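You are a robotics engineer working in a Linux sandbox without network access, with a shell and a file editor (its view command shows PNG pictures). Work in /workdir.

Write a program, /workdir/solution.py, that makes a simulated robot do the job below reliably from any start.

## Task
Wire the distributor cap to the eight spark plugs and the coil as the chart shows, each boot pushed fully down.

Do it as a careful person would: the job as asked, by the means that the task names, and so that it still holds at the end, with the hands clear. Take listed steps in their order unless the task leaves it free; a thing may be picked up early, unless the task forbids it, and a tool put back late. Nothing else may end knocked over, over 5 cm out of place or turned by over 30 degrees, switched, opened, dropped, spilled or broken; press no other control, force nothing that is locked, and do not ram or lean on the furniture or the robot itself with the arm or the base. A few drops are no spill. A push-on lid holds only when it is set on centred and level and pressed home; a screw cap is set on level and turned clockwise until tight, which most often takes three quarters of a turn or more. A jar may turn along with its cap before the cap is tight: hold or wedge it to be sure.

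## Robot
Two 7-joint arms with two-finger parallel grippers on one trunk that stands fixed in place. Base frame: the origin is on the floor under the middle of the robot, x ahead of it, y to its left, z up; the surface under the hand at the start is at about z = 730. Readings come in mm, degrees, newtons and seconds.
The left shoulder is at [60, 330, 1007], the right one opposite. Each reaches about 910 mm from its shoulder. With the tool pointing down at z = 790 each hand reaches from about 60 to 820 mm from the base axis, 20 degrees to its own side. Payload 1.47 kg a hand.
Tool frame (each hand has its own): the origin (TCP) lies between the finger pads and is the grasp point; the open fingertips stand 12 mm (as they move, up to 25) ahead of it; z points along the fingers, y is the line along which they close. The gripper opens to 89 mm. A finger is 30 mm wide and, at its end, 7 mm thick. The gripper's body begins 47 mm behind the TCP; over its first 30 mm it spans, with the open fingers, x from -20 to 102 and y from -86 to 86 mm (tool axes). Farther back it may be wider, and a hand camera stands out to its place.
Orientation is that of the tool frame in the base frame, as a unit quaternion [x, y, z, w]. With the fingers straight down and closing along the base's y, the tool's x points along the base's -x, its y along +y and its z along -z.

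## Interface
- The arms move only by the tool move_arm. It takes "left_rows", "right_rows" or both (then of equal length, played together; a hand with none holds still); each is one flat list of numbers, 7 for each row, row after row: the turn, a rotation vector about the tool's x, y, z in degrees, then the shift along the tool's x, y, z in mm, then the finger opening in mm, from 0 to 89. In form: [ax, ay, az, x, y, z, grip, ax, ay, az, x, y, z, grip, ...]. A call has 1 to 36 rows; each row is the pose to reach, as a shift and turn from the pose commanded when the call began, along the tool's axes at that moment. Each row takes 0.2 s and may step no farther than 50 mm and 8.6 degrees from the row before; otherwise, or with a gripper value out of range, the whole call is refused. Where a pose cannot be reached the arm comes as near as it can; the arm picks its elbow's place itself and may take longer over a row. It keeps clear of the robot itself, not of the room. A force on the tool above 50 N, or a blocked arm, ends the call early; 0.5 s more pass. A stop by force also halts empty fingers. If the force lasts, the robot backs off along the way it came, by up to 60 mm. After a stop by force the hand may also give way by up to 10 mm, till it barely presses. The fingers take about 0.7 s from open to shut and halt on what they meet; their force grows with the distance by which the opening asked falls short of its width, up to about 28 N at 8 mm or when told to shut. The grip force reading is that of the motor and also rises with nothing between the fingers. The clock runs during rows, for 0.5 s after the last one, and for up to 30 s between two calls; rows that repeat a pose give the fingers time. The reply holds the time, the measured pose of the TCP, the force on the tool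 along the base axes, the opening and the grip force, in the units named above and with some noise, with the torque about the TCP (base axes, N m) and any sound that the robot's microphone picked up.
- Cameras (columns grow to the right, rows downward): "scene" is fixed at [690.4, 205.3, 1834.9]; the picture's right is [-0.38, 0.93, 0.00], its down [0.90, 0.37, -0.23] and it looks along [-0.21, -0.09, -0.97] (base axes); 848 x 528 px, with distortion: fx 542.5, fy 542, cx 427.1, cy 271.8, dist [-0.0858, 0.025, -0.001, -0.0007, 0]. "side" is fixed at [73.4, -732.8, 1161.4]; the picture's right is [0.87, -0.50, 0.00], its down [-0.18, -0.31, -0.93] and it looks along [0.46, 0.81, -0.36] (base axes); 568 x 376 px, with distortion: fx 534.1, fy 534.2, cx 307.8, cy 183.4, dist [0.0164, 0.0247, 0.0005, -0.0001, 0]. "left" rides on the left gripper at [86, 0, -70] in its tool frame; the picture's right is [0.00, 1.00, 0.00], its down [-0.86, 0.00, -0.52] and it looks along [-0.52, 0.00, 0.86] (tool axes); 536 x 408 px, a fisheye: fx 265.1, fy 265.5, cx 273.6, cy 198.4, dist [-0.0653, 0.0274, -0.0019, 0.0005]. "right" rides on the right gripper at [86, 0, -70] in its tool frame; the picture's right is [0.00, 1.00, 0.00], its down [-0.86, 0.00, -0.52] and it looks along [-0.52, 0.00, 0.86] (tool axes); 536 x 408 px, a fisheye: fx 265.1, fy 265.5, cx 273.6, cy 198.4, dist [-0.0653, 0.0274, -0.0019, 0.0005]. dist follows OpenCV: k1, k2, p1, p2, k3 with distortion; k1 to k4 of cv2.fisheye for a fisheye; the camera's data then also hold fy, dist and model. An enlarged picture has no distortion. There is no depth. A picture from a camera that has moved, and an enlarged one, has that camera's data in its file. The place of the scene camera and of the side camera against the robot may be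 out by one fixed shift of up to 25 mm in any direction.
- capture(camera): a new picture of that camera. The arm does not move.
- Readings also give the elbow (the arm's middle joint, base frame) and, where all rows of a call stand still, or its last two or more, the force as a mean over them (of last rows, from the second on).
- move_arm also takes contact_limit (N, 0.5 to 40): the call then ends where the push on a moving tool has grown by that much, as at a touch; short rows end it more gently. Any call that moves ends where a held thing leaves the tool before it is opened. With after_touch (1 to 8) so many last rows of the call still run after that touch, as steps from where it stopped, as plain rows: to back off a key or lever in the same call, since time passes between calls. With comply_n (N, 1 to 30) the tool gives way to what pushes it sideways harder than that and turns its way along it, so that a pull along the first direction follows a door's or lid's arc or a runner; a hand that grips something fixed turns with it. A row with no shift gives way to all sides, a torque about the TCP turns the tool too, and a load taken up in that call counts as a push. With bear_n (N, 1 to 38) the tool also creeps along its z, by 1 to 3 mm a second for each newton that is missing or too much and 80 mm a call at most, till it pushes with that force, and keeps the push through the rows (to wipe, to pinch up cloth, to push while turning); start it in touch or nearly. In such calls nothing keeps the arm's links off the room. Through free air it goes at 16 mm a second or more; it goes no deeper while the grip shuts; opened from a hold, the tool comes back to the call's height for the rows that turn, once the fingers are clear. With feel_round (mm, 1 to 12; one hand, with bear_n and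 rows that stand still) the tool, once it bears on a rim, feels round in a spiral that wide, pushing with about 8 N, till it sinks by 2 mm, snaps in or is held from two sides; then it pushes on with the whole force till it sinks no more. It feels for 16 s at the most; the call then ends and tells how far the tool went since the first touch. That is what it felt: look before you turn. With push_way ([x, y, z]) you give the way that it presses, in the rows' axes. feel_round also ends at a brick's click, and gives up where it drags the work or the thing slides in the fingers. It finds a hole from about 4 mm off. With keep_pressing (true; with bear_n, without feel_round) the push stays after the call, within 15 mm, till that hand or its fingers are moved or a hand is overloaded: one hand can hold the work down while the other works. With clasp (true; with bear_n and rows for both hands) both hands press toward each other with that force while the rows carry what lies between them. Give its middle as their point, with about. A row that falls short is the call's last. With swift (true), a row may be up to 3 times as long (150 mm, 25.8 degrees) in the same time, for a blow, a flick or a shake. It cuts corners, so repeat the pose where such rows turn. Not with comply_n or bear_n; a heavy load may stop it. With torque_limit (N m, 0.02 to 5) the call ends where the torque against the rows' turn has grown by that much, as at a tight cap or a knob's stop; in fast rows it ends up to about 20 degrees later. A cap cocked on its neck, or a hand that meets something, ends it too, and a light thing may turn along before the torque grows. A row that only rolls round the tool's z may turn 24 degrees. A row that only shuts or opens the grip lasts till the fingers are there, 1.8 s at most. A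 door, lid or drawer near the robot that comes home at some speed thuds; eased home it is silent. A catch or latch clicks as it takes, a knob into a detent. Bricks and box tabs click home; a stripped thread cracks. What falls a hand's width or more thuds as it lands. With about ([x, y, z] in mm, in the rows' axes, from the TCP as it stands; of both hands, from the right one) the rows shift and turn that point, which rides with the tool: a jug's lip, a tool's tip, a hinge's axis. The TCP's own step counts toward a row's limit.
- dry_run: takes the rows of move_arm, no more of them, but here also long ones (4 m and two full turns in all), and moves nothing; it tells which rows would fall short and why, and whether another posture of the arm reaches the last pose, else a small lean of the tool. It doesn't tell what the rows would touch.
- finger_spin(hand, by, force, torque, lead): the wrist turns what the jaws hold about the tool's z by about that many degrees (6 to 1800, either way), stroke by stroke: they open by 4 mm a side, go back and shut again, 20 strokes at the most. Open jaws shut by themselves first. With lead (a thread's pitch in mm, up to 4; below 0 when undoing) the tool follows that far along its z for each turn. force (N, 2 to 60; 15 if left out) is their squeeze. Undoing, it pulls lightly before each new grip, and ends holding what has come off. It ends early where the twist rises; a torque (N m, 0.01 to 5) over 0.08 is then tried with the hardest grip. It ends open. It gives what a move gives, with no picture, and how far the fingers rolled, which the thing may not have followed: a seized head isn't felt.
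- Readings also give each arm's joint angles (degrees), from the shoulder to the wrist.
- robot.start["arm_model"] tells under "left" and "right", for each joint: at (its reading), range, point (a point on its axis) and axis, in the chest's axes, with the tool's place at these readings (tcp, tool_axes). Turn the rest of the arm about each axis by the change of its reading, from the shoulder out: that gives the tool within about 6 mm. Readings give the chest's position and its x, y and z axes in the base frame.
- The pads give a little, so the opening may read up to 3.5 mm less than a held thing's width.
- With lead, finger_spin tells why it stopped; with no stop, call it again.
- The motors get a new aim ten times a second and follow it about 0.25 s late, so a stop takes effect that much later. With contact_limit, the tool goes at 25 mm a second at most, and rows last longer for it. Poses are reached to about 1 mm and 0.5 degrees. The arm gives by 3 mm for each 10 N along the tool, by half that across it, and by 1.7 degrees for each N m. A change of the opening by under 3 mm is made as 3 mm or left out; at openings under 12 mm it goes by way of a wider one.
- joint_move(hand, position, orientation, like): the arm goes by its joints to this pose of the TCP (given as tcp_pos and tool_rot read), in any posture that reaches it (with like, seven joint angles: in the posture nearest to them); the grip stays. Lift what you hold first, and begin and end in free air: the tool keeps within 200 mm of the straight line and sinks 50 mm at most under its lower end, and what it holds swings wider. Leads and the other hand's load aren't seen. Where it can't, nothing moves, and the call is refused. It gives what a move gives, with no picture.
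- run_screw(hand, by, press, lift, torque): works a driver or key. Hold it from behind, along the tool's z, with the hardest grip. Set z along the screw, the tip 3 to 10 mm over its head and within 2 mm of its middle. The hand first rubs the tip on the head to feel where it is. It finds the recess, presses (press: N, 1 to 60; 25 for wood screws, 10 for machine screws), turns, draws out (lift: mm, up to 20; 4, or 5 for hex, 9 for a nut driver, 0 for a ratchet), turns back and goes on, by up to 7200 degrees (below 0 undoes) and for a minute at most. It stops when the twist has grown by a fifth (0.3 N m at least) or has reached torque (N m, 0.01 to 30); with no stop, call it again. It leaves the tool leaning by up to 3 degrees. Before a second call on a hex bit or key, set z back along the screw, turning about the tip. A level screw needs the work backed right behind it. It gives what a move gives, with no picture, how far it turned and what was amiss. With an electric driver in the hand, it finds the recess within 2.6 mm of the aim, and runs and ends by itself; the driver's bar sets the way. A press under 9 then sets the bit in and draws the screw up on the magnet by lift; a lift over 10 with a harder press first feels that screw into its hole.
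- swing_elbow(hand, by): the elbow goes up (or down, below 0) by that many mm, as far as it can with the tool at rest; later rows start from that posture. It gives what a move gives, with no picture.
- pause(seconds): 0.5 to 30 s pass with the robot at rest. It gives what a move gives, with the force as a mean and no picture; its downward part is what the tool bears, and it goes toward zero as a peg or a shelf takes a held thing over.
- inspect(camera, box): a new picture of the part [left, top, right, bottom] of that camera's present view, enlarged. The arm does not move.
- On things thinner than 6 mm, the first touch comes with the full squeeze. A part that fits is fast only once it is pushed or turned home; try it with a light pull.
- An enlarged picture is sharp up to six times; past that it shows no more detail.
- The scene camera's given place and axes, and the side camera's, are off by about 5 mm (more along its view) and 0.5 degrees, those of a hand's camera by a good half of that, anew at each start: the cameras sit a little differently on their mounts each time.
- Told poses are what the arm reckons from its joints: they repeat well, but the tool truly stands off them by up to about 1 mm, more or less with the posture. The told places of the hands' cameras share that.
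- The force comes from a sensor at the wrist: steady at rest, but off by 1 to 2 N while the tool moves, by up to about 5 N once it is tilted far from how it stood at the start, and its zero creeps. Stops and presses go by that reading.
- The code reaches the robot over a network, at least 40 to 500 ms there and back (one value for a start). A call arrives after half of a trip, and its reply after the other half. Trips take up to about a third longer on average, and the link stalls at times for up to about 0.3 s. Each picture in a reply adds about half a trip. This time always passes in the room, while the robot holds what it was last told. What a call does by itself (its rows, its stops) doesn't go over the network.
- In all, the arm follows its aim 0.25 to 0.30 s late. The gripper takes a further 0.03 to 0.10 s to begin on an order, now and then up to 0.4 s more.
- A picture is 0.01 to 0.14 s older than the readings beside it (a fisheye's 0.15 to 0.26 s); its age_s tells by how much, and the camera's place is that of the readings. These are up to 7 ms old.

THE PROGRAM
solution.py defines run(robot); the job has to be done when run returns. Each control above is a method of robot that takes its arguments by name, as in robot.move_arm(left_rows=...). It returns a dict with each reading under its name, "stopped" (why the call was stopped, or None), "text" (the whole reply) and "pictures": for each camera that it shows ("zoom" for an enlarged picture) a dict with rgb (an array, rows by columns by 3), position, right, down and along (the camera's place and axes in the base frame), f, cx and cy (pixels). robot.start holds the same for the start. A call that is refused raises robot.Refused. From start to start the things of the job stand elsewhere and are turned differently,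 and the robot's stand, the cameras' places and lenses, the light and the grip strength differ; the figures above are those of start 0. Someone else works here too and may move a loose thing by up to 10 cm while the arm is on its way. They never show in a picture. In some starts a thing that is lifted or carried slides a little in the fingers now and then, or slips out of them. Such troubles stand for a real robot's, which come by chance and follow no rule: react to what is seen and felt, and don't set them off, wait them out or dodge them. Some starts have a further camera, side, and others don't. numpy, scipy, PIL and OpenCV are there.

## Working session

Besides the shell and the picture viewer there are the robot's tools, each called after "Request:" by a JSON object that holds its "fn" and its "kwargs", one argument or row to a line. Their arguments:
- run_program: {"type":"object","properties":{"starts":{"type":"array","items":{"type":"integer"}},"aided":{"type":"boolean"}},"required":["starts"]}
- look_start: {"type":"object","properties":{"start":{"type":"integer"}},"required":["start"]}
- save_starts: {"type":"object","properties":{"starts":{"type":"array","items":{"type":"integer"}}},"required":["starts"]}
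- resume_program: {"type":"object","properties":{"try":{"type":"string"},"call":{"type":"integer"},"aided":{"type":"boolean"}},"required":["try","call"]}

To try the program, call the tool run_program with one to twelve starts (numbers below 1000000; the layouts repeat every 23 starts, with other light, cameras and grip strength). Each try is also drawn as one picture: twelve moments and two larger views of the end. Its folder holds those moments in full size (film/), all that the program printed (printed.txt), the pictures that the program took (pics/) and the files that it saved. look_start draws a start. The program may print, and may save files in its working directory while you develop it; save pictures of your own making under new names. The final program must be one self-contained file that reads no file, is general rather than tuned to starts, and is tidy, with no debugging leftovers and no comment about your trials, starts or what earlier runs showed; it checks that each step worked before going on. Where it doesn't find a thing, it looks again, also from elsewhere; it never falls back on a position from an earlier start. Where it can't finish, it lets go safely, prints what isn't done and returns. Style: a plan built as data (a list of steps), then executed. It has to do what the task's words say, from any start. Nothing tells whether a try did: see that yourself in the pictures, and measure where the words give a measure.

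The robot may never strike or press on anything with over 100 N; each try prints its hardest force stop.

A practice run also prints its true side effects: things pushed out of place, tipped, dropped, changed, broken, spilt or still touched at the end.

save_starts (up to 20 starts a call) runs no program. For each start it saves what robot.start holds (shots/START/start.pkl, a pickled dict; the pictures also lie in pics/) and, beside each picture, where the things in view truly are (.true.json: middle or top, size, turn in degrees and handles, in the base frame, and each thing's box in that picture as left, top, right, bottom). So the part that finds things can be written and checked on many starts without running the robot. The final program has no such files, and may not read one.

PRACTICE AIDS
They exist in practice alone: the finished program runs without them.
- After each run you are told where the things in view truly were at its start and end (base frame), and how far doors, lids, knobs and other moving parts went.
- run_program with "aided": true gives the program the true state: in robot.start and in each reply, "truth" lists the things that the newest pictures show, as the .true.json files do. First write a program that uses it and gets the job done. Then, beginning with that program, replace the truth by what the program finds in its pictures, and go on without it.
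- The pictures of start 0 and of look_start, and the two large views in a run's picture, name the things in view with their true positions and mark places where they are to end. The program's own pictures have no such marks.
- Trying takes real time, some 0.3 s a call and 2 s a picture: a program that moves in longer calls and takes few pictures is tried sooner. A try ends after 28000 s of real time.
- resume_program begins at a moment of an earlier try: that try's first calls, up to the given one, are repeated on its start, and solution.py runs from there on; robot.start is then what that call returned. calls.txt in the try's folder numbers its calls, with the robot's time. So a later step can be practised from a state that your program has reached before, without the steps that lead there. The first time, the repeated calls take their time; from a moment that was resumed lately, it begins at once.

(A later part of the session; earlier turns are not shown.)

```bash
cd /workdir && cat src/p6_job.py
```

```text
# ---------------------------------------------------------------- the job

CALIBRATION_VIEWS = [(180, -5, 200), (90, -70, 250), (90, -31, 200), (30, -5, 200), (20, 30, 300)]
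CAP_SEARCH = [(470, 30), (470, 200), (470, -140), (620, 30), (340, 30)]
LEAD_SEARCH = {"red": [(-60, 280), (-60, 280), (100, 280)], "yellow": [(20, 420), (20, 420), (20, 280)]}
HANG_SPOTS = [(-115, 30), (-115, 70), (-115, -10), (-90, 30), (-140, 30), (-60, 30), (-90, 90), (-90, -40)]
TRIES = 6


@dataclass(frozen=True)
class Hold:
    """How a boot sits in the fingers; see grasp_pose. The first lean is the best."""
    leans: tuple
    from_mouth: float
    depth: float
    camera: int


PLUG_HOLD = Hold((15, 5, 25), 28, 6, 1)
COIL_HOLD = Hold((35, 28), 16, 6, 1)
TOWER_HOLD = Hold((55,), 12, -2, -1)


@dataclass
class End:
    """One end of a lead: its post, the arm that fits it, and from which bearing the fingers best come."""
    post: Post
    arm: Arm
    hold: Hold
    bearing: float
    way: np.ndarray = None

    def grasp(self, boot, change=0):
        """The pose that takes this end's boot where it hangs."""
        hold, toward = self.hold, self.arm.bench.R @ heading(self.bearing + change)
        return grasp_pose(boot, toward, hold.leans[0], hold.from_mouth, hold.depth, hold.camera)

    @property
    def held(self):
        """How the boot sits in the hand, or will sit once it is taken."""
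        upright = Boot(self.post.kind, np.zeros(3), -UP)
        return self.arm.held or upright.into(self.grasp(upright))

    def over(self, height, back=0.0):
        """The pose with the boot's mouth that high over the post's tip and that far short of it."""
        return placing_pose(self.held, self.arm.bench.out(self.post.at(self.post.top + height)) - back * self.way, self.way)

    def way_down(self):
        seat = self.over(self.post.seat - self.post.top)
        return [self.over(125, 40), self.over(20, 30), self.over(12), seat, seat.backed(70), seat.backed(70).moved(70 * UP)]


@dataclass
class Lead:
    """The outer end goes to a plug or the coil, the inner one to the cap."""
    cable: str
    outer: End
    inner: End
    troubles: int = 0

    @property
    def length(self):
        return 270 if self.cable == "red" else 170


def grasp_pose(boot, toward, lean, from_mouth, depth, camera=1):
    """The tool pose that takes a boot from the side.

    The fingers come along toward, leaning back to the cable's side by lean. The middle of their tips ends
    from_mouth along the boot and depth past its axis. camera is 1 for the cable's side and -1 for the other.
    """
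    toward = square_to(toward, boot.axis)
    cos, sin, _ = heading(lean)
    z, x = toward * cos + boot.axis * sin, camera * (toward * sin - boot.axis * cos)
    return Pose(boot.point(from_mouth) + depth * toward - fingertip(18) * z, np.column_stack([x, np.cross(z, x), z]))


def placing_pose(held, mouth, toward, axis=-UP):
    """The tool pose that has the held boot's mouth at a place, with the fingers coming along toward."""
    def frame(along, across):
        across = square_to(across, along)
        return np.column_stack([along, across, np.cross(along, across)])

    R = frame(axis, toward) @ frame(held.axis, UP).T
    return Pose(mouth - R @ held.mouth, R)


def cube(middle, half, spacing=4.0):
    return middle + grid(*[np.arange(-h, h + 0.1, spacing) for h in np.broadcast_to(half, 3)]).reshape(-1, 3)


class Job:
    def __init__(self, robot):
        self.rig = Rig(robot)
        self.cap = None
        self.posts = {}
        self.fitted = set()
        self.arches = []

    # ------------------------------------------------------------ getting to know the bench

    def park(self, *arms):
        for arm in arms or sorted(self.rig.arms, key=lambda arm: -arm.pose.p[2]):
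            self.rig.travel(arm, [Route([Pose(vec(400, 430 * arm.side, 1080), attitude(180, 0))])])

    def find_bench(self):
        rig = self.rig
        for x, y in CAP_SEARCH:
            arm = rig.left if y > 0 else rig.right
            target = vec(x, y, rig.table)
            self.cap = find_cap(rig.view(arm, target, attitude(180, -22), 440, 210, 1.3), rig.table)
            if self.cap is not None:
                if arm is rig.right:
                    self.park(arm)
                return
            self.park(arm)
        raise Trouble("the distributor cap was not found")

    def calibrate(self, hand):
        """Measures where this arm finds the bench, and how its camera sits."""
        rig, arm = self.rig, getattr(self.rig, hand)
        arm.mount_error = Pose(np.zeros(3), np.eye(3))
        target = self.cap + BRASS_HEIGHT * UP
        gains = table_gains(rig.view(arm, target, attitude(180, -22), 340, 260, 1.3))
        if gains is not None:
            arm.gains = arm.gains * gains
        views = [rig.look(arm, target, 140)]
        rough = rough_bench(views[0], self.cap)
        if rough is None:
            raise Trouble("the cap's terminals do not show")
        self.set_bench(rough)
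        arm.bench = rough
        target = rough.out((20, 0, BRASS_HEIGHT))
        for yaw, tilt, distance in CALIBRATION_VIEWS:
            views.append(rig.view(arm, target, arm.facing(yaw, tilt), distance, 110, off_axis=31))
        arm.bench, arm.mount_error = adjust_bench(views, rough)
        views[0].pose = views[0].pose.then(arm.mount_error)
        self.posts = bench_posts(first_tower(views[0], arm.bench))
        self.set_bench(arm.bench)
        self.park(arm)

    def set_bench(self, bench):
        posts = self.posts or bench_posts(22.5)
        boots = [boot_shape(Boot(posts[name].kind, posts[name].at(posts[name].seat), -UP)) for name in self.fitted]
        shapes = np.vstack([bench_shape(posts), *boots]), np.vstack([NOTHING, *[arch_shape(*arch) for arch in self.arches]])
        self.rig.things, self.rig.cables = (np.column_stack([bench.out(shape[:, :3]), shape[:, 3]]) for shape in shapes)
        self.rig.table = bench.p[2]

    # ------------------------------------------------------------ taking a lead off the table

    def survey(self, arm, kind, cable, spot):
        """The loose boots of one kind round a spot on the arm's side, and the pictures that show them."""
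        middle = vec(spot[0], arm.side * spot[1], 10)
        target = arm.bench.out(middle)
        views = []
        for roll in (24, -6):
            R = turn(arm.bench.R[:, 0], -arm.side * roll) @ arm.facing(180, -10)
            views.append(self.rig.view(arm, target, R, 370, 165, 1.35, 19))
        places = arm.bench.out(cube(middle + 28 * UP, (160, 200, 30)))
        fitted = arm.bench.out([self.posts[name].at(self.posts[name].top) for name in self.fitted] + [-999 * UP])
        boots = []
        for boot in find_boots(views, kind, cable, places, most=12):
            boot = fit_boot(views, boot)
            taken = np.vstack([fitted, *[other.middle for other in boots]])
            if boot.score > 0.25 and boot.middle[2] > self.rig.table + 3 and length(taken - boot.middle).min() > 15:
                boots.append(boot)
        return boots, views

    def clutter(self, views, boot):
        """Balls where other cables and boots lie round this boot."""
        places = cube(boot.middle - 4 * UP, (45, 45, 0), 3)
        filled = np.min([view.at(np.max(list(view.layers.values()), 0), places) for view in views], 0) > 0.6
        own = cdist(places, boot.point(np.arange(0, boot.kind.length + 20, 4))).min(1) < boot.kind.radius + 2
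        return balls(places[filled & ~own], 1.0)

    def grasps(self, hold, boot, clutter):
        """Ways to take a lying boot that keep clear of the bench, as cost, pose and opening, best first."""
        rig, found = self.rig, []
        for roll, lean, shift, spare in product((0, 10, -10, 20, -20, 35, -35, 50, -50), hold.leans, (0, -7), (16, 8)):
            opening = 2 * boot.kind.radius + spare
            boxes = gripper_boxes(opening)
            toward = turn(boot.axis, roll) @ square_to(-UP, boot.axis)
            if toward[2] > -0.3 or hold.from_mouth + shift < 15:
                continue
            for depth in np.arange(hold.depth, 3 - 15 * heading(lean)[1], -1):
                pose = grasp_pose(boot, toward, lean, hold.from_mouth + shift, depth, hold.camera)
                lowest = pose.out([corner for box in boxes[[0, 4]] for corner in product(*box.T)])[:, 2].min()
                if lowest > rig.table + 1.5 and gap_to(rig.things, pose, boxes) > 0.5:
                    crowding = max(0, 2 - gap_to(clutter, pose, boxes))
                    cost = (abs(roll) + abs(lean - hold.leans[0])) / 5 - shift / 3 + (16 - spare) / 4 + (hold.depth - depth) / 2
                    found.append((cost + 2 * crowding, pose, opening))
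                    break
        return sorted(found, key=lambda item: item[0])

    def look_closely(self, arm, boot, cable, grasp):
        """The boot as two near pictures show it, and those pictures."""
        views = []
        for roll in (22, -22):
            views.append(self.rig.view(arm, boot.middle, turn(boot.axis, roll) @ grasp.R, 215, 50, off_axis=24))
        axes = directions(600)
        near = find_boots(views, boot.kind, cable, cube(boot.point(boot.kind.length), 20, 2.5), axes[axes @ boot.axis > 0.7])
        near = [found for found in near if length(found.middle - boot.middle) < 20]
        if not near:
            raise Trouble("the boot is no longer where it was seen")
        boot = fit_boot(views, near[0])
        resting = self.rig.table + boot.kind.radius
        if abs(boot.middle[2] - resting) < 4.5 and abs(boot.axis[2]) < 0.15:
            boot = at_height(views, boot, resting)
        return boot, views

    def pick(self, lead):
        """Takes a loose lead by its outer boot."""
        rig, arm, hold = self.rig, lead.outer.arm, lead.outer.hold
        self.park(rig.other(arm))
        rig.grip(arm, 89)
        for spot in LEAD_SEARCH[lead.cable]:
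            boots, views = self.survey(arm, lead.outer.post.kind, lead.cable, spot)
            choices = []
            for boot in boots:
                for cost, grasp, opening in self.grasps(hold, boot, self.clutter(views, boot))[:3]:
                    if rig.postures(arm, Route([grasp.backed(100), grasp], opening=opening)):
                        x, y, _ = arm.bench.into(boot.middle)
                        choices.append((cost - 5 * boot.score - 0.01 * abs(y) + 0.02 * x, boot, grasp))
                        break
            if choices:
                _, boot, grasp = min(choices, key=lambda item: item[0])
                return self.take(lead, *self.look_closely(arm, boot, lead.cable, grasp))
        raise Trouble(f"no {lead.cable} lead lies within reach")

    def take(self, lead, boot, views):
        rig, arm = self.rig, lead.outer.arm
        grasps = self.grasps(lead.outer.hold, boot, self.clutter(views, boot))[:12]
        route = rig.travel(arm, [Route([grasp.backed(100), grasp], opening=opening) for _, grasp, opening in grasps])
        grasp, arm.opening = route.poses[-1], route.opening
        rig.move({arm: grasp.backed(40)})
        near = [rig.look(arm, boot.middle, 45)]
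        seen = at_height(near, fit_boot(near, boot), boot.middle[2])
        if seen.score < 0.35 or length(seen.middle - boot.middle) > 6:
            raise Trouble("the boot has moved")
        grasp = grasp.moved(seen.middle - boot.middle)
        rig.move({arm: grasp}, 0.4)
        rig.close_on(arm, Boot(boot.kind, boot.mouth + seen.middle - boot.middle, boot.axis))
        self.measure_held(arm)
        rig.move({arm: grasp.backed(100)})

    # ------------------------------------------------------------ getting both ends in hand

    def choose_way(self, end, others):
        """Sets the direction from which the hand comes to its post; returns the arm's shape there."""
        rig, arm, post = self.rig, end.arm, end.post
        opening = 2 * post.kind.radius + 3
        seat = arm.bench.out(post.at(post.seat))
        near = np.vstack([rig.things, rig.cables[rig.cables[:, 2] < rig.table + 160]])
        near = near[length(near[:, :2] - seat[:2]) > 12]
        choices = []
        for change in range(-50, 51, 10):
            end.way = arm.bench.R @ heading(end.bearing + change)
            poses = end.way_down()
            for ease, joints in rig.postures(arm, Route(poses, opening=opening, others=NOTHING))[:1]:
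                joints = arm.chain.follow(joints, path_through(poses[:4]))[-1]
                room = 2 * min(gap_to(near, poses[3], gripper_boxes(opening)), 3) + min(gap_to(others, poses[2], gripper_boxes(opening)), 5)
                choices.append((ease / 2 + room - abs(change) / 8, end.way, joints))
        if not choices:
            raise Trouble(f"the {arm.hand} arm cannot get at {post.name}")
        _, end.way, joints = max(choices, key=lambda item: item[0])
        log("   way", post.name, round(float(np.degrees(np.arctan2(*(end.way @ arm.bench.R)[1::-1])) - end.bearing)), [round(c[0]) for c in choices])
        return arm.shape(joints, opening)

    def hang(self, lead, end, free):
        """Holds the lead by one end so that the free one hangs in front of the bench; returns how it should hang."""
        rig, arm = self.rig, end.arm
        inward = -arm.side * arm.bench.R[:, 1]
        axis = -UP * heading(40)[0] - inward * heading(40)[1]
        sag = 97 * inward - (lead.length - 70) * UP

        def hanging(x, y):
            neck = arm.bench.out((x, arm.side * y, 260))
            pose = placing_pose(arm.held, neck - sag + arm.held.kind.length * axis, arm.bench.R @ heading(end.bearing), axis)
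            return pose, Boot(free.post.kind, neck - free.post.kind.length * UP, -UP)

        def routes():
            for x, y in np.roll(HANG_SPOTS, -lead.troubles, 0):
                pose, boot = hanging(x, y - 0.6 * arm.side * arm.bench.out((x, 0, 0))[1])
                route = Route([pose], end.way_down(), 2 * end.post.kind.radius, NOTHING)
                for _, joints in rig.postures(arm, route)[:1]:
                    if any(rig.postures(free.arm, catching) for catching in self.catching_routes(free, boot, arm.shape(joints))):
                        yield route

        if abs(arm.bench.into(arm.pose.p)[1]) > 180 and arm.pose.p[2] < rig.table + 200:
            rig.travel(arm, [Route([hanging(x, y)[0]]) for x, y in product((-115, -60, -170, 0), (220, 170, 120))])
        rig.travel(arm, routes())
        self.measure_held(arm)
        neck = arm.held.out(arm.pose).point(arm.held.kind.length) + sag
        return Boot(free.post.kind, neck - free.post.kind.length * UP, -UP)

    def catching_routes(self, end, boot, others=None):
        grasps = [end.grasp(boot, change * end.arm.side) for change in (0, -15, 15, -30, -45)]
        return [Route([grasp.backed(70), grasp], end.way_down(), 2 * boot.kind.radius, others) for grasp in grasps]

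    def catch(self, lead, holding, end):
        """Lets the free end of a lead hang from one hand, and takes it with the other."""
        rig, arm, kind = self.rig, end.arm, end.post.kind
        rig.grip(arm, 89)
        self.park(arm)
        self.choose_way(lead.outer, self.choose_way(lead.inner, NOTHING))
        boot = self.hang(lead, holding, end)

        def views_of(yaws, distance, radius):
            return [rig.view(arm, boot.middle, turn(UP, yaw * arm.side) @ end.grasp(boot).R, distance, radius) for yaw in yaws]

        views = views_of((-35, 5), 250, 85)
        axes = directions(400)
        found = find_boots(views, kind, lead.cable, cube(boot.point(kind.length), 60), axes[axes[:, 2] < -0.6])
        if not found:
            raise Trouble("the hanging boot does not show")
        boot = fit_boot(views, found[0])
        boot = fit_boot(views_of((12, -28), 200, 40), boot)
        if boot.score < 0.4:
            raise Trouble("the hanging boot does not show clearly")
        arm.opening = 50
        grasp = rig.travel(arm, self.catching_routes(end, boot)).poses[-1]
        rig.move({arm: grasp}, 0.6)
        rig.look(arm, boot.middle, 40)
        rig.close_on(arm, boot)
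        self.measure_held(arm)

    # ------------------------------------------------------------ fitting a lead

    def mouth(self, end):
        """Where the held boot's mouth is, from the tip of its post."""
        return end.arm.bench.into(end.arm.held.out(end.arm.pose).mouth) - end.post.at(end.post.top)

    def enter(self, end):
        """Lowers the boot over the post's tip and centres it there by feel."""
        rig, arm = self.rig, end.arm
        start = end.over(3)
        along = square_to(start.R[:, 2], UP)
        across = np.cross(UP, along)
        inside = 7 if end.post.kind is GREY else 3.5
        for u, v in [(0, 0), (-2.5, 0), (2.5, 0), (0, 2.5), (0, -2.5), (-5, 0), (5, 0), (-3.5, 3), (3.5, 3), (-3.5, -3), (3.5, -3)]:
            rig.move({arm: start.moved(u * along + v * across)})
            zero = arm.force
            touched = rig.feel(arm, -(3 + inside) * UP, 1.5)
            log("   enter", end.post.name, u, v, touched, self.mouth(end), arm.force - zero, arm.width)
            if not touched:
                break
            rig.move({arm: arm.pose.moved(4 * UP)})
        else:
            raise Trouble(f"the boot does not go over the tip of {end.post.name}")
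        for direction in (along, across):
            middle, walls = arm.pose, []
            for sign in (1, -1):
                touched = rig.feel(arm, direction * (sign * 8 + (middle.p - arm.pose.p) @ direction), 0.8)
                walls.append((arm.pose.p - middle.p) @ direction)
                log("   wall", end.post.name, sign, touched, "%.1f" % walls[-1], self.mouth(end), arm.force - zero, arm.width)
            rig.move({arm: middle.moved(np.mean(walls) * direction)})
        log("   CENTRE", end.post.name, "along %.1f across %.1f" % ((arm.pose.p - start.p) @ along, (arm.pose.p - start.p) @ across), self.mouth(end), arm.force - zero)
        return zero

    def push_home(self, end, zero):
        """Pushes the boot straight down, giving way sideways; tells whether it snapped home."""
        rig, arm = self.rig, end.arm
        upright, snapped = arm.pose.R, False
        aim = arm.aim
        for _ in range(22):
            force = arm.force - zero
            if length(force) > 42 or (snapped and force[2] > 24):
                break
            shift = 0.2 * force * (1, 1, 0) - (4 if force[2] < 30 else 2.5) * UP
            aim = Pose(aim.p + shift, turn(turn_vector(upright @ arm.pose.R.T), 0.5) @ aim.R)
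            stopped = rig.play({arm: [aim]}, pressing=True)
            snapped = snapped or "snap" in rig.heard
            log("   press", end.post.name, "lag", aim.p - arm.pose.p, "at", self.mouth(end) + end.post.top * UP, arm.force - zero,
                "tilt", turn_vector(arm.pose.R @ upright.T), arm.width, rig.heard)
            if stopped:
                break
        rig.play({arm: [arm.pose]})
        return snapped

    def fit(self, end):
        rig, arm = self.rig, end.arm
        rig.move({arm: end.over(12)})
        self.measure_held(arm)
        snapped = self.push_home(end, self.enter(end))
        self.measure_held(arm)
        log("RESULT", end.post.name, snapped, self.mouth(end) + (end.post.top - end.post.seat) * UP)
        self.fitted.add(end.post.name)
        rig.release(arm, 2 * end.post.kind.radius + 7)
        rig.move({arm: arm.pose.backed(70)}, 0.6)
        self.set_bench(arm.bench)
        rig.look(arm, arm.bench.out(end.post.at(end.post.top + 3)), 40)

    def fit_inner(self, lead):
        outer, inner = lead.outer, lead.inner
        for height, back in ((125, 40), (20, 30)):
            self.rig.move({outer.arm: outer.over(height, back), inner.arm: inner.over(height, back)})
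        self.fit(inner)

    def fit_outer(self, lead):
        self.fit(lead.outer)
        self.arches.append((lead.inner.post, lead.outer.post, lead.length))
        self.set_bench(lead.outer.arm.bench)
        for arm in (lead.outer.arm, lead.inner.arm):
            self.rig.rise(arm)

    def pull_off(self, lead):
        raise Trouble("lost the outer end")

    def next_step(self, lead):
        """What to do with a lead, from what the hands hold and which ends are on their posts."""
        outer, inner = lead.outer, lead.inner
        if inner.post.name in self.fitted:
            return (self.fit_outer, lead) if outer.arm.held else (self.pull_off, lead)
        if outer.arm.held and inner.arm.held:
            return self.fit_inner, lead
        if outer.arm.held:
            return self.catch, lead, outer, inner
        if inner.arm.held:
            return self.catch, lead, inner, outer
        return self.pick, lead

    def wire(self, cable, outer, inner):
        rig, outer, inner = self.rig, self.posts[outer], self.posts[inner]
        arm = rig.left if outer.y > 0 else rig.right
        lead = Lead(cable, End(outer, arm, PLUG_HOLD if outer.kind is GREY else COIL_HOLD, -90 * arm.side),
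                    End(inner, rig.other(arm), TOWER_HOLD, 0))
        while not {outer.name, inner.name} <= self.fitted:
            step, *arguments = self.next_step(lead)
            try:
                step(*arguments)
            except Trouble as trouble:
                print(f"{inner.name} to {outer.name}: {trouble}")
                lead.troubles += 1
                if lead.troubles >= TRIES:
                    for arm in rig.arms:
                        if arm.held:
                            rig.release(arm, 40)
                            rig.move({arm: arm.pose.backed(70)})
                    return
        snap("s_" + inner.name.replace(" ", ""))

    def measure_held(self, arm):
        for eye in self.rig.arms:
            target = arm.held.out(arm.pose).point(12)
            if eye is arm or (length(eye.pose.p - target) < 250 and arm.pose.p[2] < self.rig.table + 160):
                self.rig.look(eye, target, 38)


PLAN = [
    (Job.park,),
    (Job.find_bench,),
    (Job.calibrate, "left"),
    (Job.calibrate, "right"),
    (Job.wire, "red", "plug 6", "tower 6"),
    (Job.wire, "red", "plug 3", "tower 3"),
    (Job.wire, "yellow", "coil", "centre"),
    (Job.wire, "red", "plug 5", "tower 5"),
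    (Job.wire, "red", "plug 4", "tower 4"),
    (Job.wire, "red", "plug 7", "tower 7"),
    (Job.wire, "red", "plug 8", "tower 8"),
    (Job.wire, "red", "plug 1", "tower 1"),
    (Job.wire, "red", "plug 2", "tower 2"),
    (Job.park,),
]


def run(robot):
    job = Job(robot)
    for action, *arguments in PLAN:
        action(job, *arguments)
```

```bash
cd /workdir && cat dev/wrap.py dev/lib.py dev/mock.py dev/m.sh dev/ck.py dev/res.py dev/u8.py
```

```text
# ================= DEV WRAPPER (not part of the final program)
import pickle, time, traceback, sys, os
np.set_printoptions(precision=2, suppress=True, linewidth=200)
class D: step=None; truth=None; rig=None; job=None; n=0; t0=time.time(); now=0; f=None; calls=0
def log(*a):
    if D.f is None: D.f=open('log.txt','w')
    print('%6.1f r%5d c%4d'%(D.now,time.time()-D.t0,D.calls),*a,file=D.f,flush=True)
def _bgr(v): return np.clip(v.rgb[:,:,::-1],0,255).astype(np.uint8).copy()
def _draw(v,boots,cols):
    im=_bgr(v)
    for b,col in zip(boots,cols):
        try: u=v.pixels(outline(v,b)[0])
        except Exception: continue
        for a in np.clip(u,-99,9999): cv2.circle(im,(int(a[0]+.5),int(a[1]+.5)),1,col,-1)
    cs=cv2.findContours(v.hidden.astype(np.uint8),cv2.RETR_EXTERNAL,cv2.CHAIN_APPROX_NONE)[0]; cv2.drawContours(im,cs,-1,(255,120,0),1)
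    return im
def _pack(v): return dict(rgb=v.raw,gains=v.gains,p=v.pose.p,R=v.pose.R,focal=v.focal,centre=v.centre,hidden=np.packbits(v.hidden>0),info=v.info)
def _bt(b): return None if b is None else (b.kind.colour,b.mouth,b.axis,b.score)
def _fmt(b):
    E=D.rig.left.bench; c=b.into(E) if E else b
    return '%s mid %s ax %s s %.2f'%(b.kind.colour,c.middle.round(1),c.axis,b.score)
def _save(name,views,boots,cols):
    ims=[_draw(v,boots,cols) for v in views]; h=max(i.shape[0] for i in ims)
    cv2.imwrite('%s.jpg'%name,np.hstack([cv2.copyMakeBorder(i,0,h-i.shape[0],0,0,0) for i in ims]))
_look=Rig.look
def look(self,arm,target,radius,aspect=1.0):
    v=_look(self,arm,target,radius,aspect); D.n+=1
    if v is None: log('look',D.n,'none'); return v
    v.gains=arm.gains; v.raw=np.clip(v.rgb/arm.gains+.5,0,255).astype(np.uint8); v.n=D.n; who=sys._getframe(1).f_code.co_name
    v.info=dict(n=D.n,hand=arm.hand,who=who,t=D.now,target=target,arms={a.hand:dict(p=a.pose.p,R=a.pose.R,w=a.width,held=_bt(a.held),bench=a.bench and (a.bench.p,a.bench.R)) for a in self.arms})
    pickle.dump(_pack(v),open('v%03d.pkl'%D.n,'wb'))
    held=[a.held.out(a.pose) for a in self.arms if a.held]
    _save('v%03d_%s'%(D.n,who),[v],held,[(0,255,255)]*2); log('look',D.n,who,arm.hand); return v
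Rig.look=look
_find=find_boots
def find_boots(views,kind,cable,places,*a,**k):
    r=_find(views,kind,cable,places,*a,**k)
    for b in r: log('  found',_fmt(b))
    _save('f%03d_find'%views[-1].n,views,r,[(0,255,255)]*99); return r
_fit=fit_boot
def fit_boot(views,guess,*a,**k):
    r=_fit(views,guess,*a,**k); log('  fit',[v.n for v in views],_fmt(r),'moved',(r.mouth-guess.mouth).round(1),'%.1f'%angle_between(r.axis,guess.axis))
    pickle.dump(([v.n for v in views],_bt(guess),_bt(r)),open('fit%03d.pkl'%views[-1].n,'wb'))
    _save('f%03d_fit'%views[-1].n,views,[guess,r],[(255,0,255),(0,255,255)]); return r
class Proxy:
    def __init__(s,r): s._r=r; s.start=r.start; s.Refused=r.Refused
    def __getattr__(s,name):
        f=getattr(s._r,name)
        def call(**k):
            try: r=f(**k)
            except s.Refused as e: log('REFUSED',name,e); raise
            D.calls+=1; D.now=r.get('time',D.now); D.truth=r.get('truth')
            if D.rig and D.rig.left.bench and name=='inspect' and D.truth:
                T=D.truth if isinstance(D.truth,list) else D.truth.get('things',[])
                for a in D.rig.arms:
                    if a.held:
                        c=[a.pose.into(t['centre']) for t in T if 'boot' in t.get('name','') and length(a.pose.into(t['centre']))<50]
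                        if c: log('    TRUTH held',a.hand,'mid',a.held.middle,'true',*c)
            if name in('move_arm','joint_move'):
                hands=[h for h in('left','right') if h+'_rows' in k or k.get('hand')==h]
                log(' ',name,*['%s p%s q%s F%s w%.1f'%(h[0],np.round(r[h+'_tcp_pos']).astype(int),np.round(r[h+'_joint angles']).astype(int),np.round(r[h+'_wrist_force']).astype(int),r[h+'_gripper_width']) for h in hands],'n%d'%(len(k.get(hands[0]+'_rows',[]))//7),r['stopped'] and r['stopped'][:90] or '',*[l for l in r['text'].splitlines() if l.startswith('heard')])
            return r
        return call
import io
class _P(pickle.Pickler):
    def persistent_id(s,o):
        if isinstance(o,Proxy): return 'robot'
        if o is GREY: return 'GREY'
        if o is BLACK: return 'BLACK'
        if isinstance(o,type) and globals().get(o.__name__) is o and o.__module__==Pose.__module__: return o.__name__
class _U(pickle.Unpickler):
    def persistent_load(s,n): return D.robot if n=='robot' else globals()[n]
def checkpoint(job,name,args):
    for a in job.rig.arms: a.lens.rgb=a.lens.hidden=None
    keep=job.rig.things; job.rig.things=None
    with open('ck%04d_%s.pkl'%(D.calls,name),'wb') as f: _P(f).dump((job,name,args,D.calls,D.n,D.step))
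    job.rig.things=keep
def restore(robot,data):
    D.robot=Proxy(robot); job,name,args,D.calls,D.n,D.step=_U(io.BytesIO(data)).load(); D.job=job; D.rig=job.rig; job.set_bench(job.rig.right.bench); return job,name,args
def _trace(cls,name):
    f=getattr(cls,name)
    def g(self,*a,**k):
        if name=='wire': D.step=a
        log('>',name,*[x.hand if isinstance(x,Arm) else x.name if isinstance(x,Post) else x.post.name if isinstance(x,End) else x for x in a if isinstance(x,(Arm,Post,str,End))])
        if name in('wire','pick','catch','fit_inner','fit_outer','fit'): checkpoint(self,name,a)
        try: return f(self,*a,**k)
        except Trouble as e: log('TROUBLE in',name,e); raise
    g.__name__=name; setattr(cls,name,g); return g
_init=Job.__init__
def init(self,robot): _init(self,robot); D.job=self; D.rig=self.rig
Job.__init__=init
_skip={'__init__','clutter','grasps','set_bench','mouth','next_step','catching_routes','measure_held'}
_new={f:_trace(Job,n) for n,f in list(vars(Job).items()) if callable(f) and n not in _skip and not n.startswith('_')}
PLAN=[(_new.get(s[0],s[0]),*s[1:]) for s in PLAN]
def snap(name):
    r=D.rig.robot; c=r.capture(camera='scene')['pictures']['scene']; v=View(c); u=v.pixels(D.rig.left.bench.out((20,0,100))); 
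    box=[int(max(0,u[0]-130)),int(max(0,u[1]-100)),int(min(v.size[0],u[0]+130)),int(min(v.size[1],u[1]+100))]
    cv2.imwrite(name+'.jpg',r.inspect(camera='scene',box=box)['pictures']['zoom']['rgb'][:,:,::-1])
_run=run
def run(robot):
    try: _run(Proxy(robot))
    except Exception: log(traceback.format_exc()); print(traceback.format_exc()[-600:])
    if D.rig.left.bench: snap('z_end')
    log('END')

_wire=Job.wire
import pickle,glob,sys,time,os
for f in sorted(glob.glob('/workdir/src/p*.py')): exec(compile(open(f).read(),f,'exec'))
np.set_printoptions(precision=2, suppress=True, linewidth=170)
def LP(run,n): return pickle.load(open(f'/workdir/runs/{run}/{n}.pkl','rb'))
def bgr(v): return np.clip(v.rgb[:,:,::-1],0,255).astype(np.uint8).copy()
def mont(ims,cols,w=536,h=408,name='a'):
    out=[]
    for i in ims:
        if i.ndim==2: i=cv2.cvtColor(np.clip(i*255,0,255).astype(np.uint8),cv2.COLOR_GRAY2BGR)
        k=min(w/i.shape[1],h/i.shape[0]); i=cv2.resize(i,None,fx=k,fy=k,interpolation=cv2.INTER_AREA if k<1 else cv2.INTER_CUBIC)
        o=np.zeros((h,w,3),np.uint8); o[:i.shape[0],:i.shape[1]]=i[:h,:w]; out.append(o)
    while len(out)%cols: out.append(out[0]*0)
    cv2.imwrite(f'/workdir/v/{name}.png',np.vstack([np.hstack(out[i:i+cols]) for i in range(0,len(out),cols)]))
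def draw(v,boots,k=2,col=(0,255,255)):
    im=cv2.resize(bgr(v),None,fx=k,fy=k,interpolation=cv2.INTER_CUBIC)
    for b in boots:
        u=(v.pixels(outline(v,b)[0])+.5)*k-.5
        for a in u: cv2.circle(im,(int(np.clip(a[0],-99,9999)+.5),int(np.clip(a[1],-99,9999)+.5)),1,col,-1)
        cv2.putText(im,'%.2f'%b.score,tuple(int(a) for a in np.clip(u.max(0),-99,9999)),0,.5,col,1)
    return im
def LV(run,n):
    d=pickle.load(open(f'/workdir/runs/{run}/v{n:03d}.pkl','rb')); v=View.__new__(View)
    v.raw=d['rgb']; v.gains=d['gains']; v.rgb=(d['rgb']*d['gains']).astype(np.float32); v.pose=Pose(d['p'],d['R']); v.focal=d['focal']; v.centre=d['centre']; v.fisheye=None
    v.size=vec(*v.rgb.shape[1::-1]); v.hidden=np.unpackbits(d['hidden'])[:v.rgb.shape[0]*v.rgb.shape[1]].reshape(v.rgb.shape[:2]).astype(np.float32); v.info=d['info']; v.n=n
    b=v.info['arms'][v.info['hand']]['bench']; v.bench=b and Pose(*b); return v
def BT(t): return t and Boot(GREY if t[0]=='grey' else BLACK,*t[1:])
"""kinematics-only stand-in for the robot; perception replaced by made-up truth"""
exec(open('/workdir/dev/lib.py').read())
import traceback
VERB=os.environ.get('V')
def log(*a):
    if VERB: print(*a)
def snap(*a): pass
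class Mock:
    class Refused(Exception): pass
    def __init__(s,k,rng):
        s.start=pickle.load(open(f'/workdir/shots/{k%23}/start.pkl','rb')); s.ch={h:Chain(s.start,h) for h in('left','right')}
        s.q={h:vec(*s.start[h+'_joint angles']) for h in s.ch}; s.w={h:88.8 for h in s.ch}; s.t=0; s.jm=0; s.minm=99; s.calls=0; s.why=None
    def rep(s):
        r=dict(stopped=None,text='heard: snap',time=s.t)
        for h in s.ch:
            P=s.ch[h].place(s.q[h])[0]; r.update({h+'_tcp_pos':P.p,h+'_tool_rot':Rotation.from_matrix(P.R).as_quat(),h+'_joint angles':s.q[h],h+'_wrist_force':[0,0,0],h+'_gripper_width':max(s.w[h],16),h+'_grasp_force':28})
        return r
    def move_arm(s,**k):
        s.calls+=1; hs=[h for h in s.ch if h+'_rows' in k]; P={h:s.ch[h].place(s.q[h])[0] for h in hs}; rows={h:np.reshape(k[h+'_rows'],(-1,7)) for h in hs}
        for h in hs:
            d=np.diff(np.vstack([np.zeros(7),rows[h]]),axis=0); assert len(d)<=36 and length(d[:,:3]).max()<8.6 and length(d[:,3:6]).max()<50,d
        for i in range(len(rows[hs[0]])):
            for h in hs:
                r=rows[h][i]; q=s.ch[h].solve(P[h].then(Pose(r[3:6],turn(r[:3],1))),s.q[h],30); s.w[h]=r[6]
                if q is None: log('SHORT',h,s.q[h]); return s.rep()
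                s.q[h]=q; s.minm=min(s.minm,s.ch[h].margin(q))
            s.t+=.2
            if len(hs)==2 or i%2==0: s.check(hs)
        s.t+=.7; log('  move',*[(h,s.ch[h].place(s.q[h])[0].p.round(),s.q[h].round()) for h in hs]); return s.rep()
    def check(s,hs):
        rig=s.job.rig
        for h in hs:
            a=getattr(rig,h); o=rig.other(a); keep=rig.things; rig.things=keep[:1]*0; tb=rig.table; rig.table=0
            g=12+rig.gap(a,[s.q[h]],max(s.w[h],16),o.shape(s.q[o.hand],max(s.w[o.hand],16))); rig.things=keep; rig.table=tb
            if g<s.ming: s.ming=g; s.where=[f.name for f in traceback.extract_stack() if 'p6' in f.filename][-2:]+[s.step]
    def joint_move(s,hand,position,orientation,like):
        s.q[hand]=vec(*like); s.t+=4; s.jm+=1; s.calls+=1; log('  JM',hand,np.round(position),np.round(like)); return s.rep()
    def pause(s,seconds): s.t+=seconds+.2; return s.rep()
def explain(rig,arm,route):
    poses=route.poses
    print('   EXPLAIN',arm.hand,'from',arm.pose.p.round(),arm.joints.round(),'to',[(p.p.round(),p.R[:,2],p.R[:,0]) for p in poses[:1]],len(poses),len(route.later),'other',rig.other(arm).pose.p.round(),[f.name for f in traceback.extract_stack() if 'p6' in f.filename])
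    for seed in ELBOW_SEEDS[:4]:
        g=min([vec(*seed,w) for w in(-130,-45,45,130)],key=lambda j:arm.chain.place(j)[0].gap(poses[0])[1]); q=arm.chain.solve(poses[0],g,40)
        if q is None: print('      no ik'); continue
        P=arm.chain.follow(q,path_through(list(poses)+list(route.later)))
        if P is None: print('      ',q.round(),'cannot follow'); continue
        print('      ',q.round(),P[-1].round(),'margin %.0f ease %.1f gap %.1f alone %.1f swing %.0f'%(arm.chain.margin(P),rig.ease(arm,q,route),rig.gap(arm,P,route.opening),rig.gap(arm,P,route.opening,NOTHING),rig.gap(arm,np.linspace(arm.joints,q,20))))
_travel=Rig.travel
def travel(rig,arm,routes):
    p0,q0=arm.pose,arm.joints
    if os.environ.get('X'): routes=list(routes)
    try: return _travel(rig,arm,routes)
    except Trouble:
        if os.environ.get('X'):
            if routes: explain(rig,arm,routes[0])
            else: print('no routes')
        raise
Rig.travel=travel
class FakeView:
    pose=Pose(np.zeros(3),np.eye(3))
def trial(k):
    global table_gains,find_cap,rough_bench,adjust_bench,first_tower,find_boots,fit_boot
    rng=np.random.default_rng(k); R=Mock(k,rng); R.ming=99; R.where=None
    cx,cy,yaw=rng.uniform(410,550),rng.uniform(-115,175),rng.uniform(-16,16)
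    if k<8: cx,cy,yaw=(410,550)[k&1],(-115,175)[k>>1&1],(-16,16)[k>>2]
    E=Pose(vec(cx,cy,730),turn(UP,yaw)); job=R.job=Job(R); rig=job.rig; R.pics=0
    def look(arm,target,radius,aspect=1):
        R.pics+=1; v=FakeView(); cam=arm.pose.then(arm.mount); v.off=angle_between(target-cam.p,cam.R[:,2]); return v
    rig.look=look; job.clutter=lambda *a: np.zeros((0,4))
    table_gains=lambda v:None; find_cap=lambda *a:E.p; rough_bench=lambda *a:E; adjust_bench=lambda *a:(E,Pose(np.zeros(3),np.eye(3))); first_tower=lambda *a:157.5; fit_boot=lambda v,b,*a,**k:b
    st={}
    def find_boots(views,kind,cable,places,axes=None,most=8):
        m=E.into(places.mean(0)); size=np.ptp(places,axis=0)
        if m[2]>150: 
            a=unit(vec(*rng.normal(size=2)*.1,-1)); return [Boot(kind,places.mean(0)+rng.uniform(-15,15,3)+36*a,a,1)]
        if size.max()>100:
            Y=rng.uniform(170,430) if cable=='red' else rng.uniform(380,530); X=rng.uniform(-140,40) if Y>200 else rng.uniform(-140,-80)
            a=heading(180+rng.uniform(-20,20)); st['b']=Boot(kind,vec(X,np.sign(m[1])*Y,kind.radius)+a*kind.length/2,a,1).out(E); log('boot',X,Y)
            if cable=='yellow': return [st['b'],Boot(kind,st['b'].mouth-240*st['b'].axis,-st['b'].axis,1)]
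        b=st['b']
        if size.max()<100 and length(b.middle-places.mean(0))>100: b=Boot(kind,b.mouth-240*b.axis,-b.axis,1)
        return [b]
    job.enter=lambda end: (rig.move({end.arm:end.over(3)}),rig.move({end.arm:end.over(end.post.seat-end.post.top-8)}),rig.move({end.arm:end.over(end.post.seat-end.post.top)}),0)[-1]; job.push_home=lambda *a:True
    if 'mock_patch' in globals(): mock_patch(job,R,E,rng)
    t=time.time(); res='ok'
    try:
        for action,*args in PLAN: R.step=args; log('==',action.__name__,args); action(job,*args)
    except Trouble as e: res='FAIL %s %s %s'%(R.step,e,[f'{f.name}:{f.lineno}' for f in traceback.extract_tb(e.__traceback__) if 'p6' in f.filename])
    print(k,E.p[:2].round(),round(yaw),'t %.0f calls %d jm %d pics %d minmargin %.0f mingap %.0f %s cpu %.0f'%(R.t,R.calls,R.jm,R.pics,R.minm,R.ming,R.where if R.ming<20 else '',time.time()-t),res,flush=True)
if __name__=='__main__':
    for k in eval(sys.argv[1]): trial(k)
cd /workdir; python3 dev/mock.py "list($1)[0::2]" > /tmp/m1 2>&1 &  python3 dev/mock.py "list($1)[1::2]" >/tmp/m2 2>&1; wait; cat /tmp/m1 /tmp/m2 | sed 's/array//g'
"""load a checkpoint into the kinematic mock"""
src=open('/workdir/dev/mock.py').read().split("if __name__")[0]; exec(src)
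import io
def load(run,name):
    k=int(run.split('start')[1]); R=Mock(k,None); R.ming=99; R.step=None
    class U(pickle.Unpickler):
        def persistent_load(s,n): return R if n=='robot' else globals()[n]
    job,nm,args,*_=U(open(f'/workdir/runs/{run}/{name}.pkl','rb')).load(); R.job=job; job.set_bench(job.rig.right.bench)
    for a in job.rig.arms: R.ch[a.hand]=a.chain; R.q[a.hand]=a.joints; R.w[a.hand]=a.width
    return R,job,args
def worst(rig,arm,route,q=None):
    poses=path_through(list(route.poses)+list(route.later))
    q=q if q is not None else arm.chain.solve(poses[0],arm.joints,60); P=arm.chain.follow(q,poses); boxes=gripper_boxes(route.opening or arm.width)
    for i,j in enumerate(P):
        g=rig.gap(arm,[j],route.opening,NOTHING)
        if g<3:
            tool,pts,ax=arm.chain.place(j); T=np.vstack([rig.things,rig.stands]); d=box_gaps(boxes,tool.into(T[:,:3]))-T[:,3]; k=d.argmin()
            print('  ',i,len(P),'gap %.1f'%g,'tool',arm.bench.into(tool.p),'ball',arm.bench.into(T[k,:3]),T[k,3],'in tool',tool.into(T[k,:3]),'%.1f'%d[k])
import sys,glob,re
for d in sorted(glob.glob(f'/workdir/runs/{sys.argv[1]}_*')):
    L=open(d+'/log.txt').read().splitlines(); out=[]
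    for l in L:
        m=re.search(r'RESULT (\w+) ?(\d?) (\w+) \[(.*?)\]',l)
        if m: z=float(m[4].split()[-1]); out.append('%s%s%s%+.0f'%(m[1][0],m[2],'' if m[3]=='True' else '!',z))
    print(d.split('_')[-1],L[-1].split()[1:3],len(out),' '.join(out))
exec(open('/workdir/dev/lib.py').read())
import json
def adj(views, rough, sp=0.6, sm=0.15, sr=0.001, sf=1e-6):
    spots = [brass_spots(view, view.scale(rough.out(BRASS[8]))) for view in views]; n=len(views)
    def cam(x,i): 
        c=views[i].pose.then(Pose(x[4:7], turn(x[7:10], 1))); return Pose(c.p+x[11+3*i:14+3*i], turn(x[11+3*n+3*i:14+3*n+3*i],1)@c.R)
    def bench(x): return Pose(rough.p + x[:3], rough.R @ turn(UP, x[3]))
    def gaps(x,pairs):
        B=bench(x); return np.vstack([((views[i].pixels(B.out(BRASS[ok]), cam(x,i))-views[i].centre)*(1+x[10])+views[i].centre - found) / views[i].scale(B.out(BRASS[8])) for i,(ok,found) in enumerate(pairs)]).ravel()
    def misses(x,pairs): return np.concatenate([gaps(x,pairs)/sm,x[4:7]/3,x[7:10]/.3,x[10:11]/sf,x[11:11+3*n]/sp,x[11+3*n:]/sr])
    x=np.zeros(11+6*n)
    for gate in (16,8,3,1.5):
        m=[brass_misses(views[i],spots[i],bench(x),cam(x,i)) for i in range(n)]; pairs=[(g<gate,near[g<gate]) for near,g in m]
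        x=least_squares(misses,x,loss='soft_l1',args=(pairs,),x_scale='jac').x
    return bench(x),x,np.sqrt(np.mean(gaps(x,pairs)**2))
def truth(k):
    for f in glob.glob(f'/workdir/shots/{k}/pics/*scene*.true.json'):
        t=json.load(open(f)); t=t if isinstance(t,list) else t['things']
        return [x for x in t if 'boot' not in x['name'] and 'lead' not in x['name']]
if __name__=='__main__':
  print(truth(0))
  D={}
  for run in sorted(glob.glob('/workdir/runs/01[23]_*')):
    run=os.path.basename(run); fs=sorted(glob.glob(f'/workdir/runs/{run}/v*_calibrate.jpg'))
    if len(fs)<2 or run=='012_start3': continue
    row=[]
    for f in fs:
        n=int(os.path.basename(f)[1:4]); vs=[LV(run,k) for k in range(n,n+6)]; rough=rough_bench(vs[0],vs[0].info['target']-96.5*UP)
        o=adjust_bench(vs,rough)[0]; res=[(o,None,0),adj(vs,rough),adj(vs,rough,sr=.1),adj(vs,rough,sf=.005)]
        row.append(res)
    print(run,' | '.join('yaw %.2f %.2f d%s rms %.2f %.2f'%(turn_vector(a[0].R)[2],turn_vector(b[0].R)[2],(a[0].p-b[0].p).round(1),a[2],b[2]) for a,b in zip(*row)),'f %.4f %.4f'%(row[0][3][1][10],row[1][3][1][10]),flush=True)
    for i,(a,b) in enumerate(zip(*row)): D.setdefault(i,[]).append([turn_vector(a[0].R@b[0].R.T)[2],*(a[0].p-b[0].p)])
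  for i in D: print(i,np.sqrt(np.mean(np.square(D[i]),0)),np.mean(D[i],0))
```

```bash
cd /workdir && for s in 2 14 15 16; do echo "=== $s"; grep -n "TROUBLE\|REFUSED" runs/013_start$s/log.txt | cut -c1-170 | head -40; done
```

```text
=== 2
252: 264.4 r  492 c 147 TROUBLE in hang the left arm finds no free way
253: 264.4 r  492 c 147 TROUBLE in catch the left arm finds no free way
262: 266.8 r  500 c 148 TROUBLE in hang the left arm finds no free way
263: 266.8 r  500 c 148 TROUBLE in catch the left arm finds no free way
272: 271.2 r  511 c 149 TROUBLE in hang the left arm finds no free way
273: 271.2 r  511 c 149 TROUBLE in catch the left arm finds no free way
282: 275.3 r  519 c 150 TROUBLE in hang the left arm finds no free way
283: 275.3 r  519 c 150 TROUBLE in catch the left arm finds no free way
292: 279.5 r  528 c 151 TROUBLE in hang the left arm finds no free way
293: 279.5 r  528 c 151 TROUBLE in catch the left arm finds no free way
302: 283.8 r  538 c 152 TROUBLE in hang the left arm finds no free way
303: 283.8 r  538 c 152 TROUBLE in catch the left arm finds no free way
504: 472.5 r  942 c 263 TROUBLE in hang the left arm finds no free way
505: 472.5 r  942 c 263 TROUBLE in catch the left arm finds no free way
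514: 474.7 r  951 c 264 TROUBLE in hang the left arm finds no free way
515: 474.7 r  951 c 264 TROUBLE in catch the left arm finds no free way
524: 478.9 r  966 c 265 TROUBLE in hang the left arm finds no free way
525: 478.9 r  966 c 265 TROUBLE in catch the left arm finds no free way
534: 482.7 r  976 c 266 TROUBLE in hang the left arm finds no free way
535: 482.7 r  976 c 266 TROUBLE in catch the left arm finds no free way
544: 486.6 r  985 c 267 TROUBLE in hang the left arm finds no free way
545: 486.6 r  985 c 267 TROUBLE in catch the left arm finds no free way
554: 490.5 r  994 c 268 TROUBLE in hang the left arm finds no free way
555: 490.5 r  994 c 268 TROUBLE in catch the left arm finds no free way
779: 695.3 r 1483 c 391 TROUBLE in hang the left arm finds no free way
780: 695.3 r 1483 c 391 TROUBLE in catch the left arm finds no free way
789: 697.6 r 1493 c 392 TROUBLE in hang the left arm finds no free way
790: 697.6 r 1493 c 392 TROUBLE in catch the left arm finds no free way
799: 702.0 r 1510 c 393 TROUBLE in hang the left arm finds no free way
800: 702.0 r 1510 c 393 TROUBLE in catch the left arm finds no free way
809: 706.4 r 1524 c 394 TROUBLE in hang the left arm finds no free way
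810: 706.4 r 1524 c 394 TROUBLE in catch the left arm finds no free way
819: 710.7 r 1535 c 395 TROUBLE in hang the left arm finds no free way
820: 710.7 r 1535 c 395 TROUBLE in catch the left arm finds no free way
829: 715.1 r 1546 c 396 TROUBLE in hang the left arm finds no free way
830: 715.1 r 1546 c 396 TROUBLE in catch the left arm finds no free way
1066: 907.8 r 2066 c 509 TROUBLE in hang the left arm finds no free way
1067: 907.8 r 2066 c 509 TROUBLE in catch the left arm finds no free way
1076: 909.8 r 2073 c 510 TROUBLE in hang the left arm finds no free way
1077: 909.8 r 2073 c 510 TROUBLE in catch the left arm finds no free way
=== 14
111: 139.4 r  232 c  70 TROUBLE in fit_inner the boot has slipped out of the left hand
783: 736.6 r 1834 c 446 TROUBLE in catch the hanging boot does not show clearly
813: 764.0 r 1923 c 458 TROUBLE in catch the hanging boot does not show clearly
1327:1179.3 r 3172 c 733 TROUBLE in take the left arm did not arrive: out of reach
1328:1179.3 r 3172 c 733 TROUBLE in pick the left arm did not arrive: out of reach
1339:1188.4 r 3198 c 736 TROUBLE in hang the left arm finds no free way
1340:1188.4 r 3198 c 736 TROUBLE in catch the left arm finds no free way
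1349:1190.5 r 3206 c 737 TROUBLE in hang the left arm finds no free way
1350:1190.5 r 3206 c 737 TROUBLE in catch the left arm finds no free way
1359:1194.3 r 3220 c 738 TROUBLE in hang the left arm finds no free way
1360:1194.3 r 3220 c 738 TROUBLE in catch the left arm finds no free way
1369:1198.1 r 3230 c 739 TROUBLE in hang the left arm finds no free way
1370:1198.1 r 3230 c 739 TROUBLE in catch the left arm finds no free way
1379:1202.0 r 3239 c 740 TROUBLE in hang the left arm finds no free way
1380:1202.0 r 3239 c 740 TROUBLE in catch the left arm finds no free way
1417:1230.8 r 3282 c 756 TROUBLE in take the right arm did not arrive: out of reach
1418:1230.8 r 3282 c 756 TROUBLE in pick the right arm did not arrive: out of reach
1454:1254.4 r 3313 c 770 TROUBLE in take the right arm did not arrive: out of reach
1455:1254.4 r 3313 c 770 TROUBLE in pick the right arm did not arrive: out of reach
1491:1278.6 r 3350 c 783 TROUBLE in take the right arm did not arrive: out of reach
1492:1278.6 r 3350 c 783 TROUBLE in pick the right arm did not arrive: out of reach
1523:1300.3 r 3379 c 796 TROUBLE in take the right arm did not arrive: out of reach
1524:1300.3 r 3379 c 796 TROUBLE in pick the right arm did not arrive: out of reach
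1556:1322.3 r 3410 c 809 TROUBLE in take the right arm did not arrive: out of reach
1557:1322.3 r 3410 c 809 TROUBLE in pick the right arm did not arrive: out of reach
1588:1343.1 r 3438 c 822 TROUBLE in take the right arm did not arrive: out of reach
1589:1343.1 r 3438 c 822 TROUBLE in pick the right arm did not arrive: out of reach
=== 15
758: 729.6 r 1719 c 433 REFUSED joint_move it found no way there; nothing moved
762: 735.3 r 1734 c 435 TROUBLE in catch the hanging boot does not show clearly
1280:1169.8 r 2990 c 707 TROUBLE in take the left arm did not arrive: stopped in row 4 (left hand): the force on the tool passed its limit at 50 N (the readings are from 
1281:1169.8 r 2990 c 707 TROUBLE in pick the left arm did not arrive: stopped in row 4 (left hand): the force on the tool passed its limit at 50 N (the readings are from 
1288:1177.5 r 3003 c 710 TROUBLE in survey the left arm did not arrive: out of reach
1289:1177.5 r 3003 c 710 TROUBLE in pick the left arm did not arrive: out of reach
1307:1190.7 r 3025 c 719 TROUBLE in look_closely the left arm did not arrive: out of reach
1308:1190.7 r 3025 c 719 TROUBLE in pick the left arm did not arrive: out of reach
1326:1205.5 r 3058 c 728 TROUBLE in look_closely the left arm did not arrive: out of reach
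1327:1205.5 r 3058 c 728 TROUBLE in pick the left arm did not arrive: out of reach
1333:1209.4 r 3069 c 730 TROUBLE in survey the left arm did not arrive: out of reach
1334:1209.4 r 3069 c 730 TROUBLE in pick the left arm did not arrive: out of reach
1351:1221.7 r 3089 c 738 TROUBLE in look_closely the left arm did not arrive: out of reach
1352:1221.7 r 3089 c 738 TROUBLE in pick the left arm did not arrive: out of reach
1357:1225.2 r 3097 c 739 TROUBLE in park the left arm did not arrive: out of reach
1358:1225.2 r 3097 c 739 TROUBLE in pick the left arm did not arrive: out of reach
1438:1290.5 r 3259 c 775 TROUBLE in fit_inner the boot has slipped out of the left hand
1471:1320.9 r 3359 c 788 TROUBLE in catch the hanging boot does not show clearly
=== 16
255: 222.7 r  439 c 152 TROUBLE in hang the left arm finds no free way
256: 222.7 r  439 c 152 TROUBLE in catch the left arm finds no free way
265: 224.8 r  447 c 153 TROUBLE in hang the left arm finds no free way
266: 224.8 r  447 c 153 TROUBLE in catch the left arm finds no free way
275: 228.9 r  459 c 154 TROUBLE in hang the left arm finds no free way
276: 228.9 r  459 c 154 TROUBLE in catch the left arm finds no free way
285: 233.1 r  469 c 155 TROUBLE in hang the left arm finds no free way
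286: 233.1 r  469 c 155 TROUBLE in catch the left arm finds no free way
295: 237.3 r  479 c 156 TROUBLE in hang the left arm finds no free way
296: 237.3 r  479 c 156 TROUBLE in catch the left arm finds no free way
305: 241.4 r  488 c 157 TROUBLE in hang the left arm finds no free way
306: 241.4 r  488 c 157 TROUBLE in catch the left arm finds no free way
725: 541.9 r 1280 c 388 TROUBLE in catch the hanging boot does not show clearly
890: 659.2 r 1619 c 480 TROUBLE in take the left arm did not arrive: out of reach
891: 659.2 r 1619 c 480 TROUBLE in pick the left arm did not arrive: out of reach
897: 668.5 r 1632 c 482 TROUBLE in survey the left arm did not arrive: out of reach
898: 668.5 r 1632 c 482 TROUBLE in pick the left arm did not arrive: out of reach
1524:1068.8 r 2878 c 799 TROUBLE in catch the hanging boot does not show clearly
```

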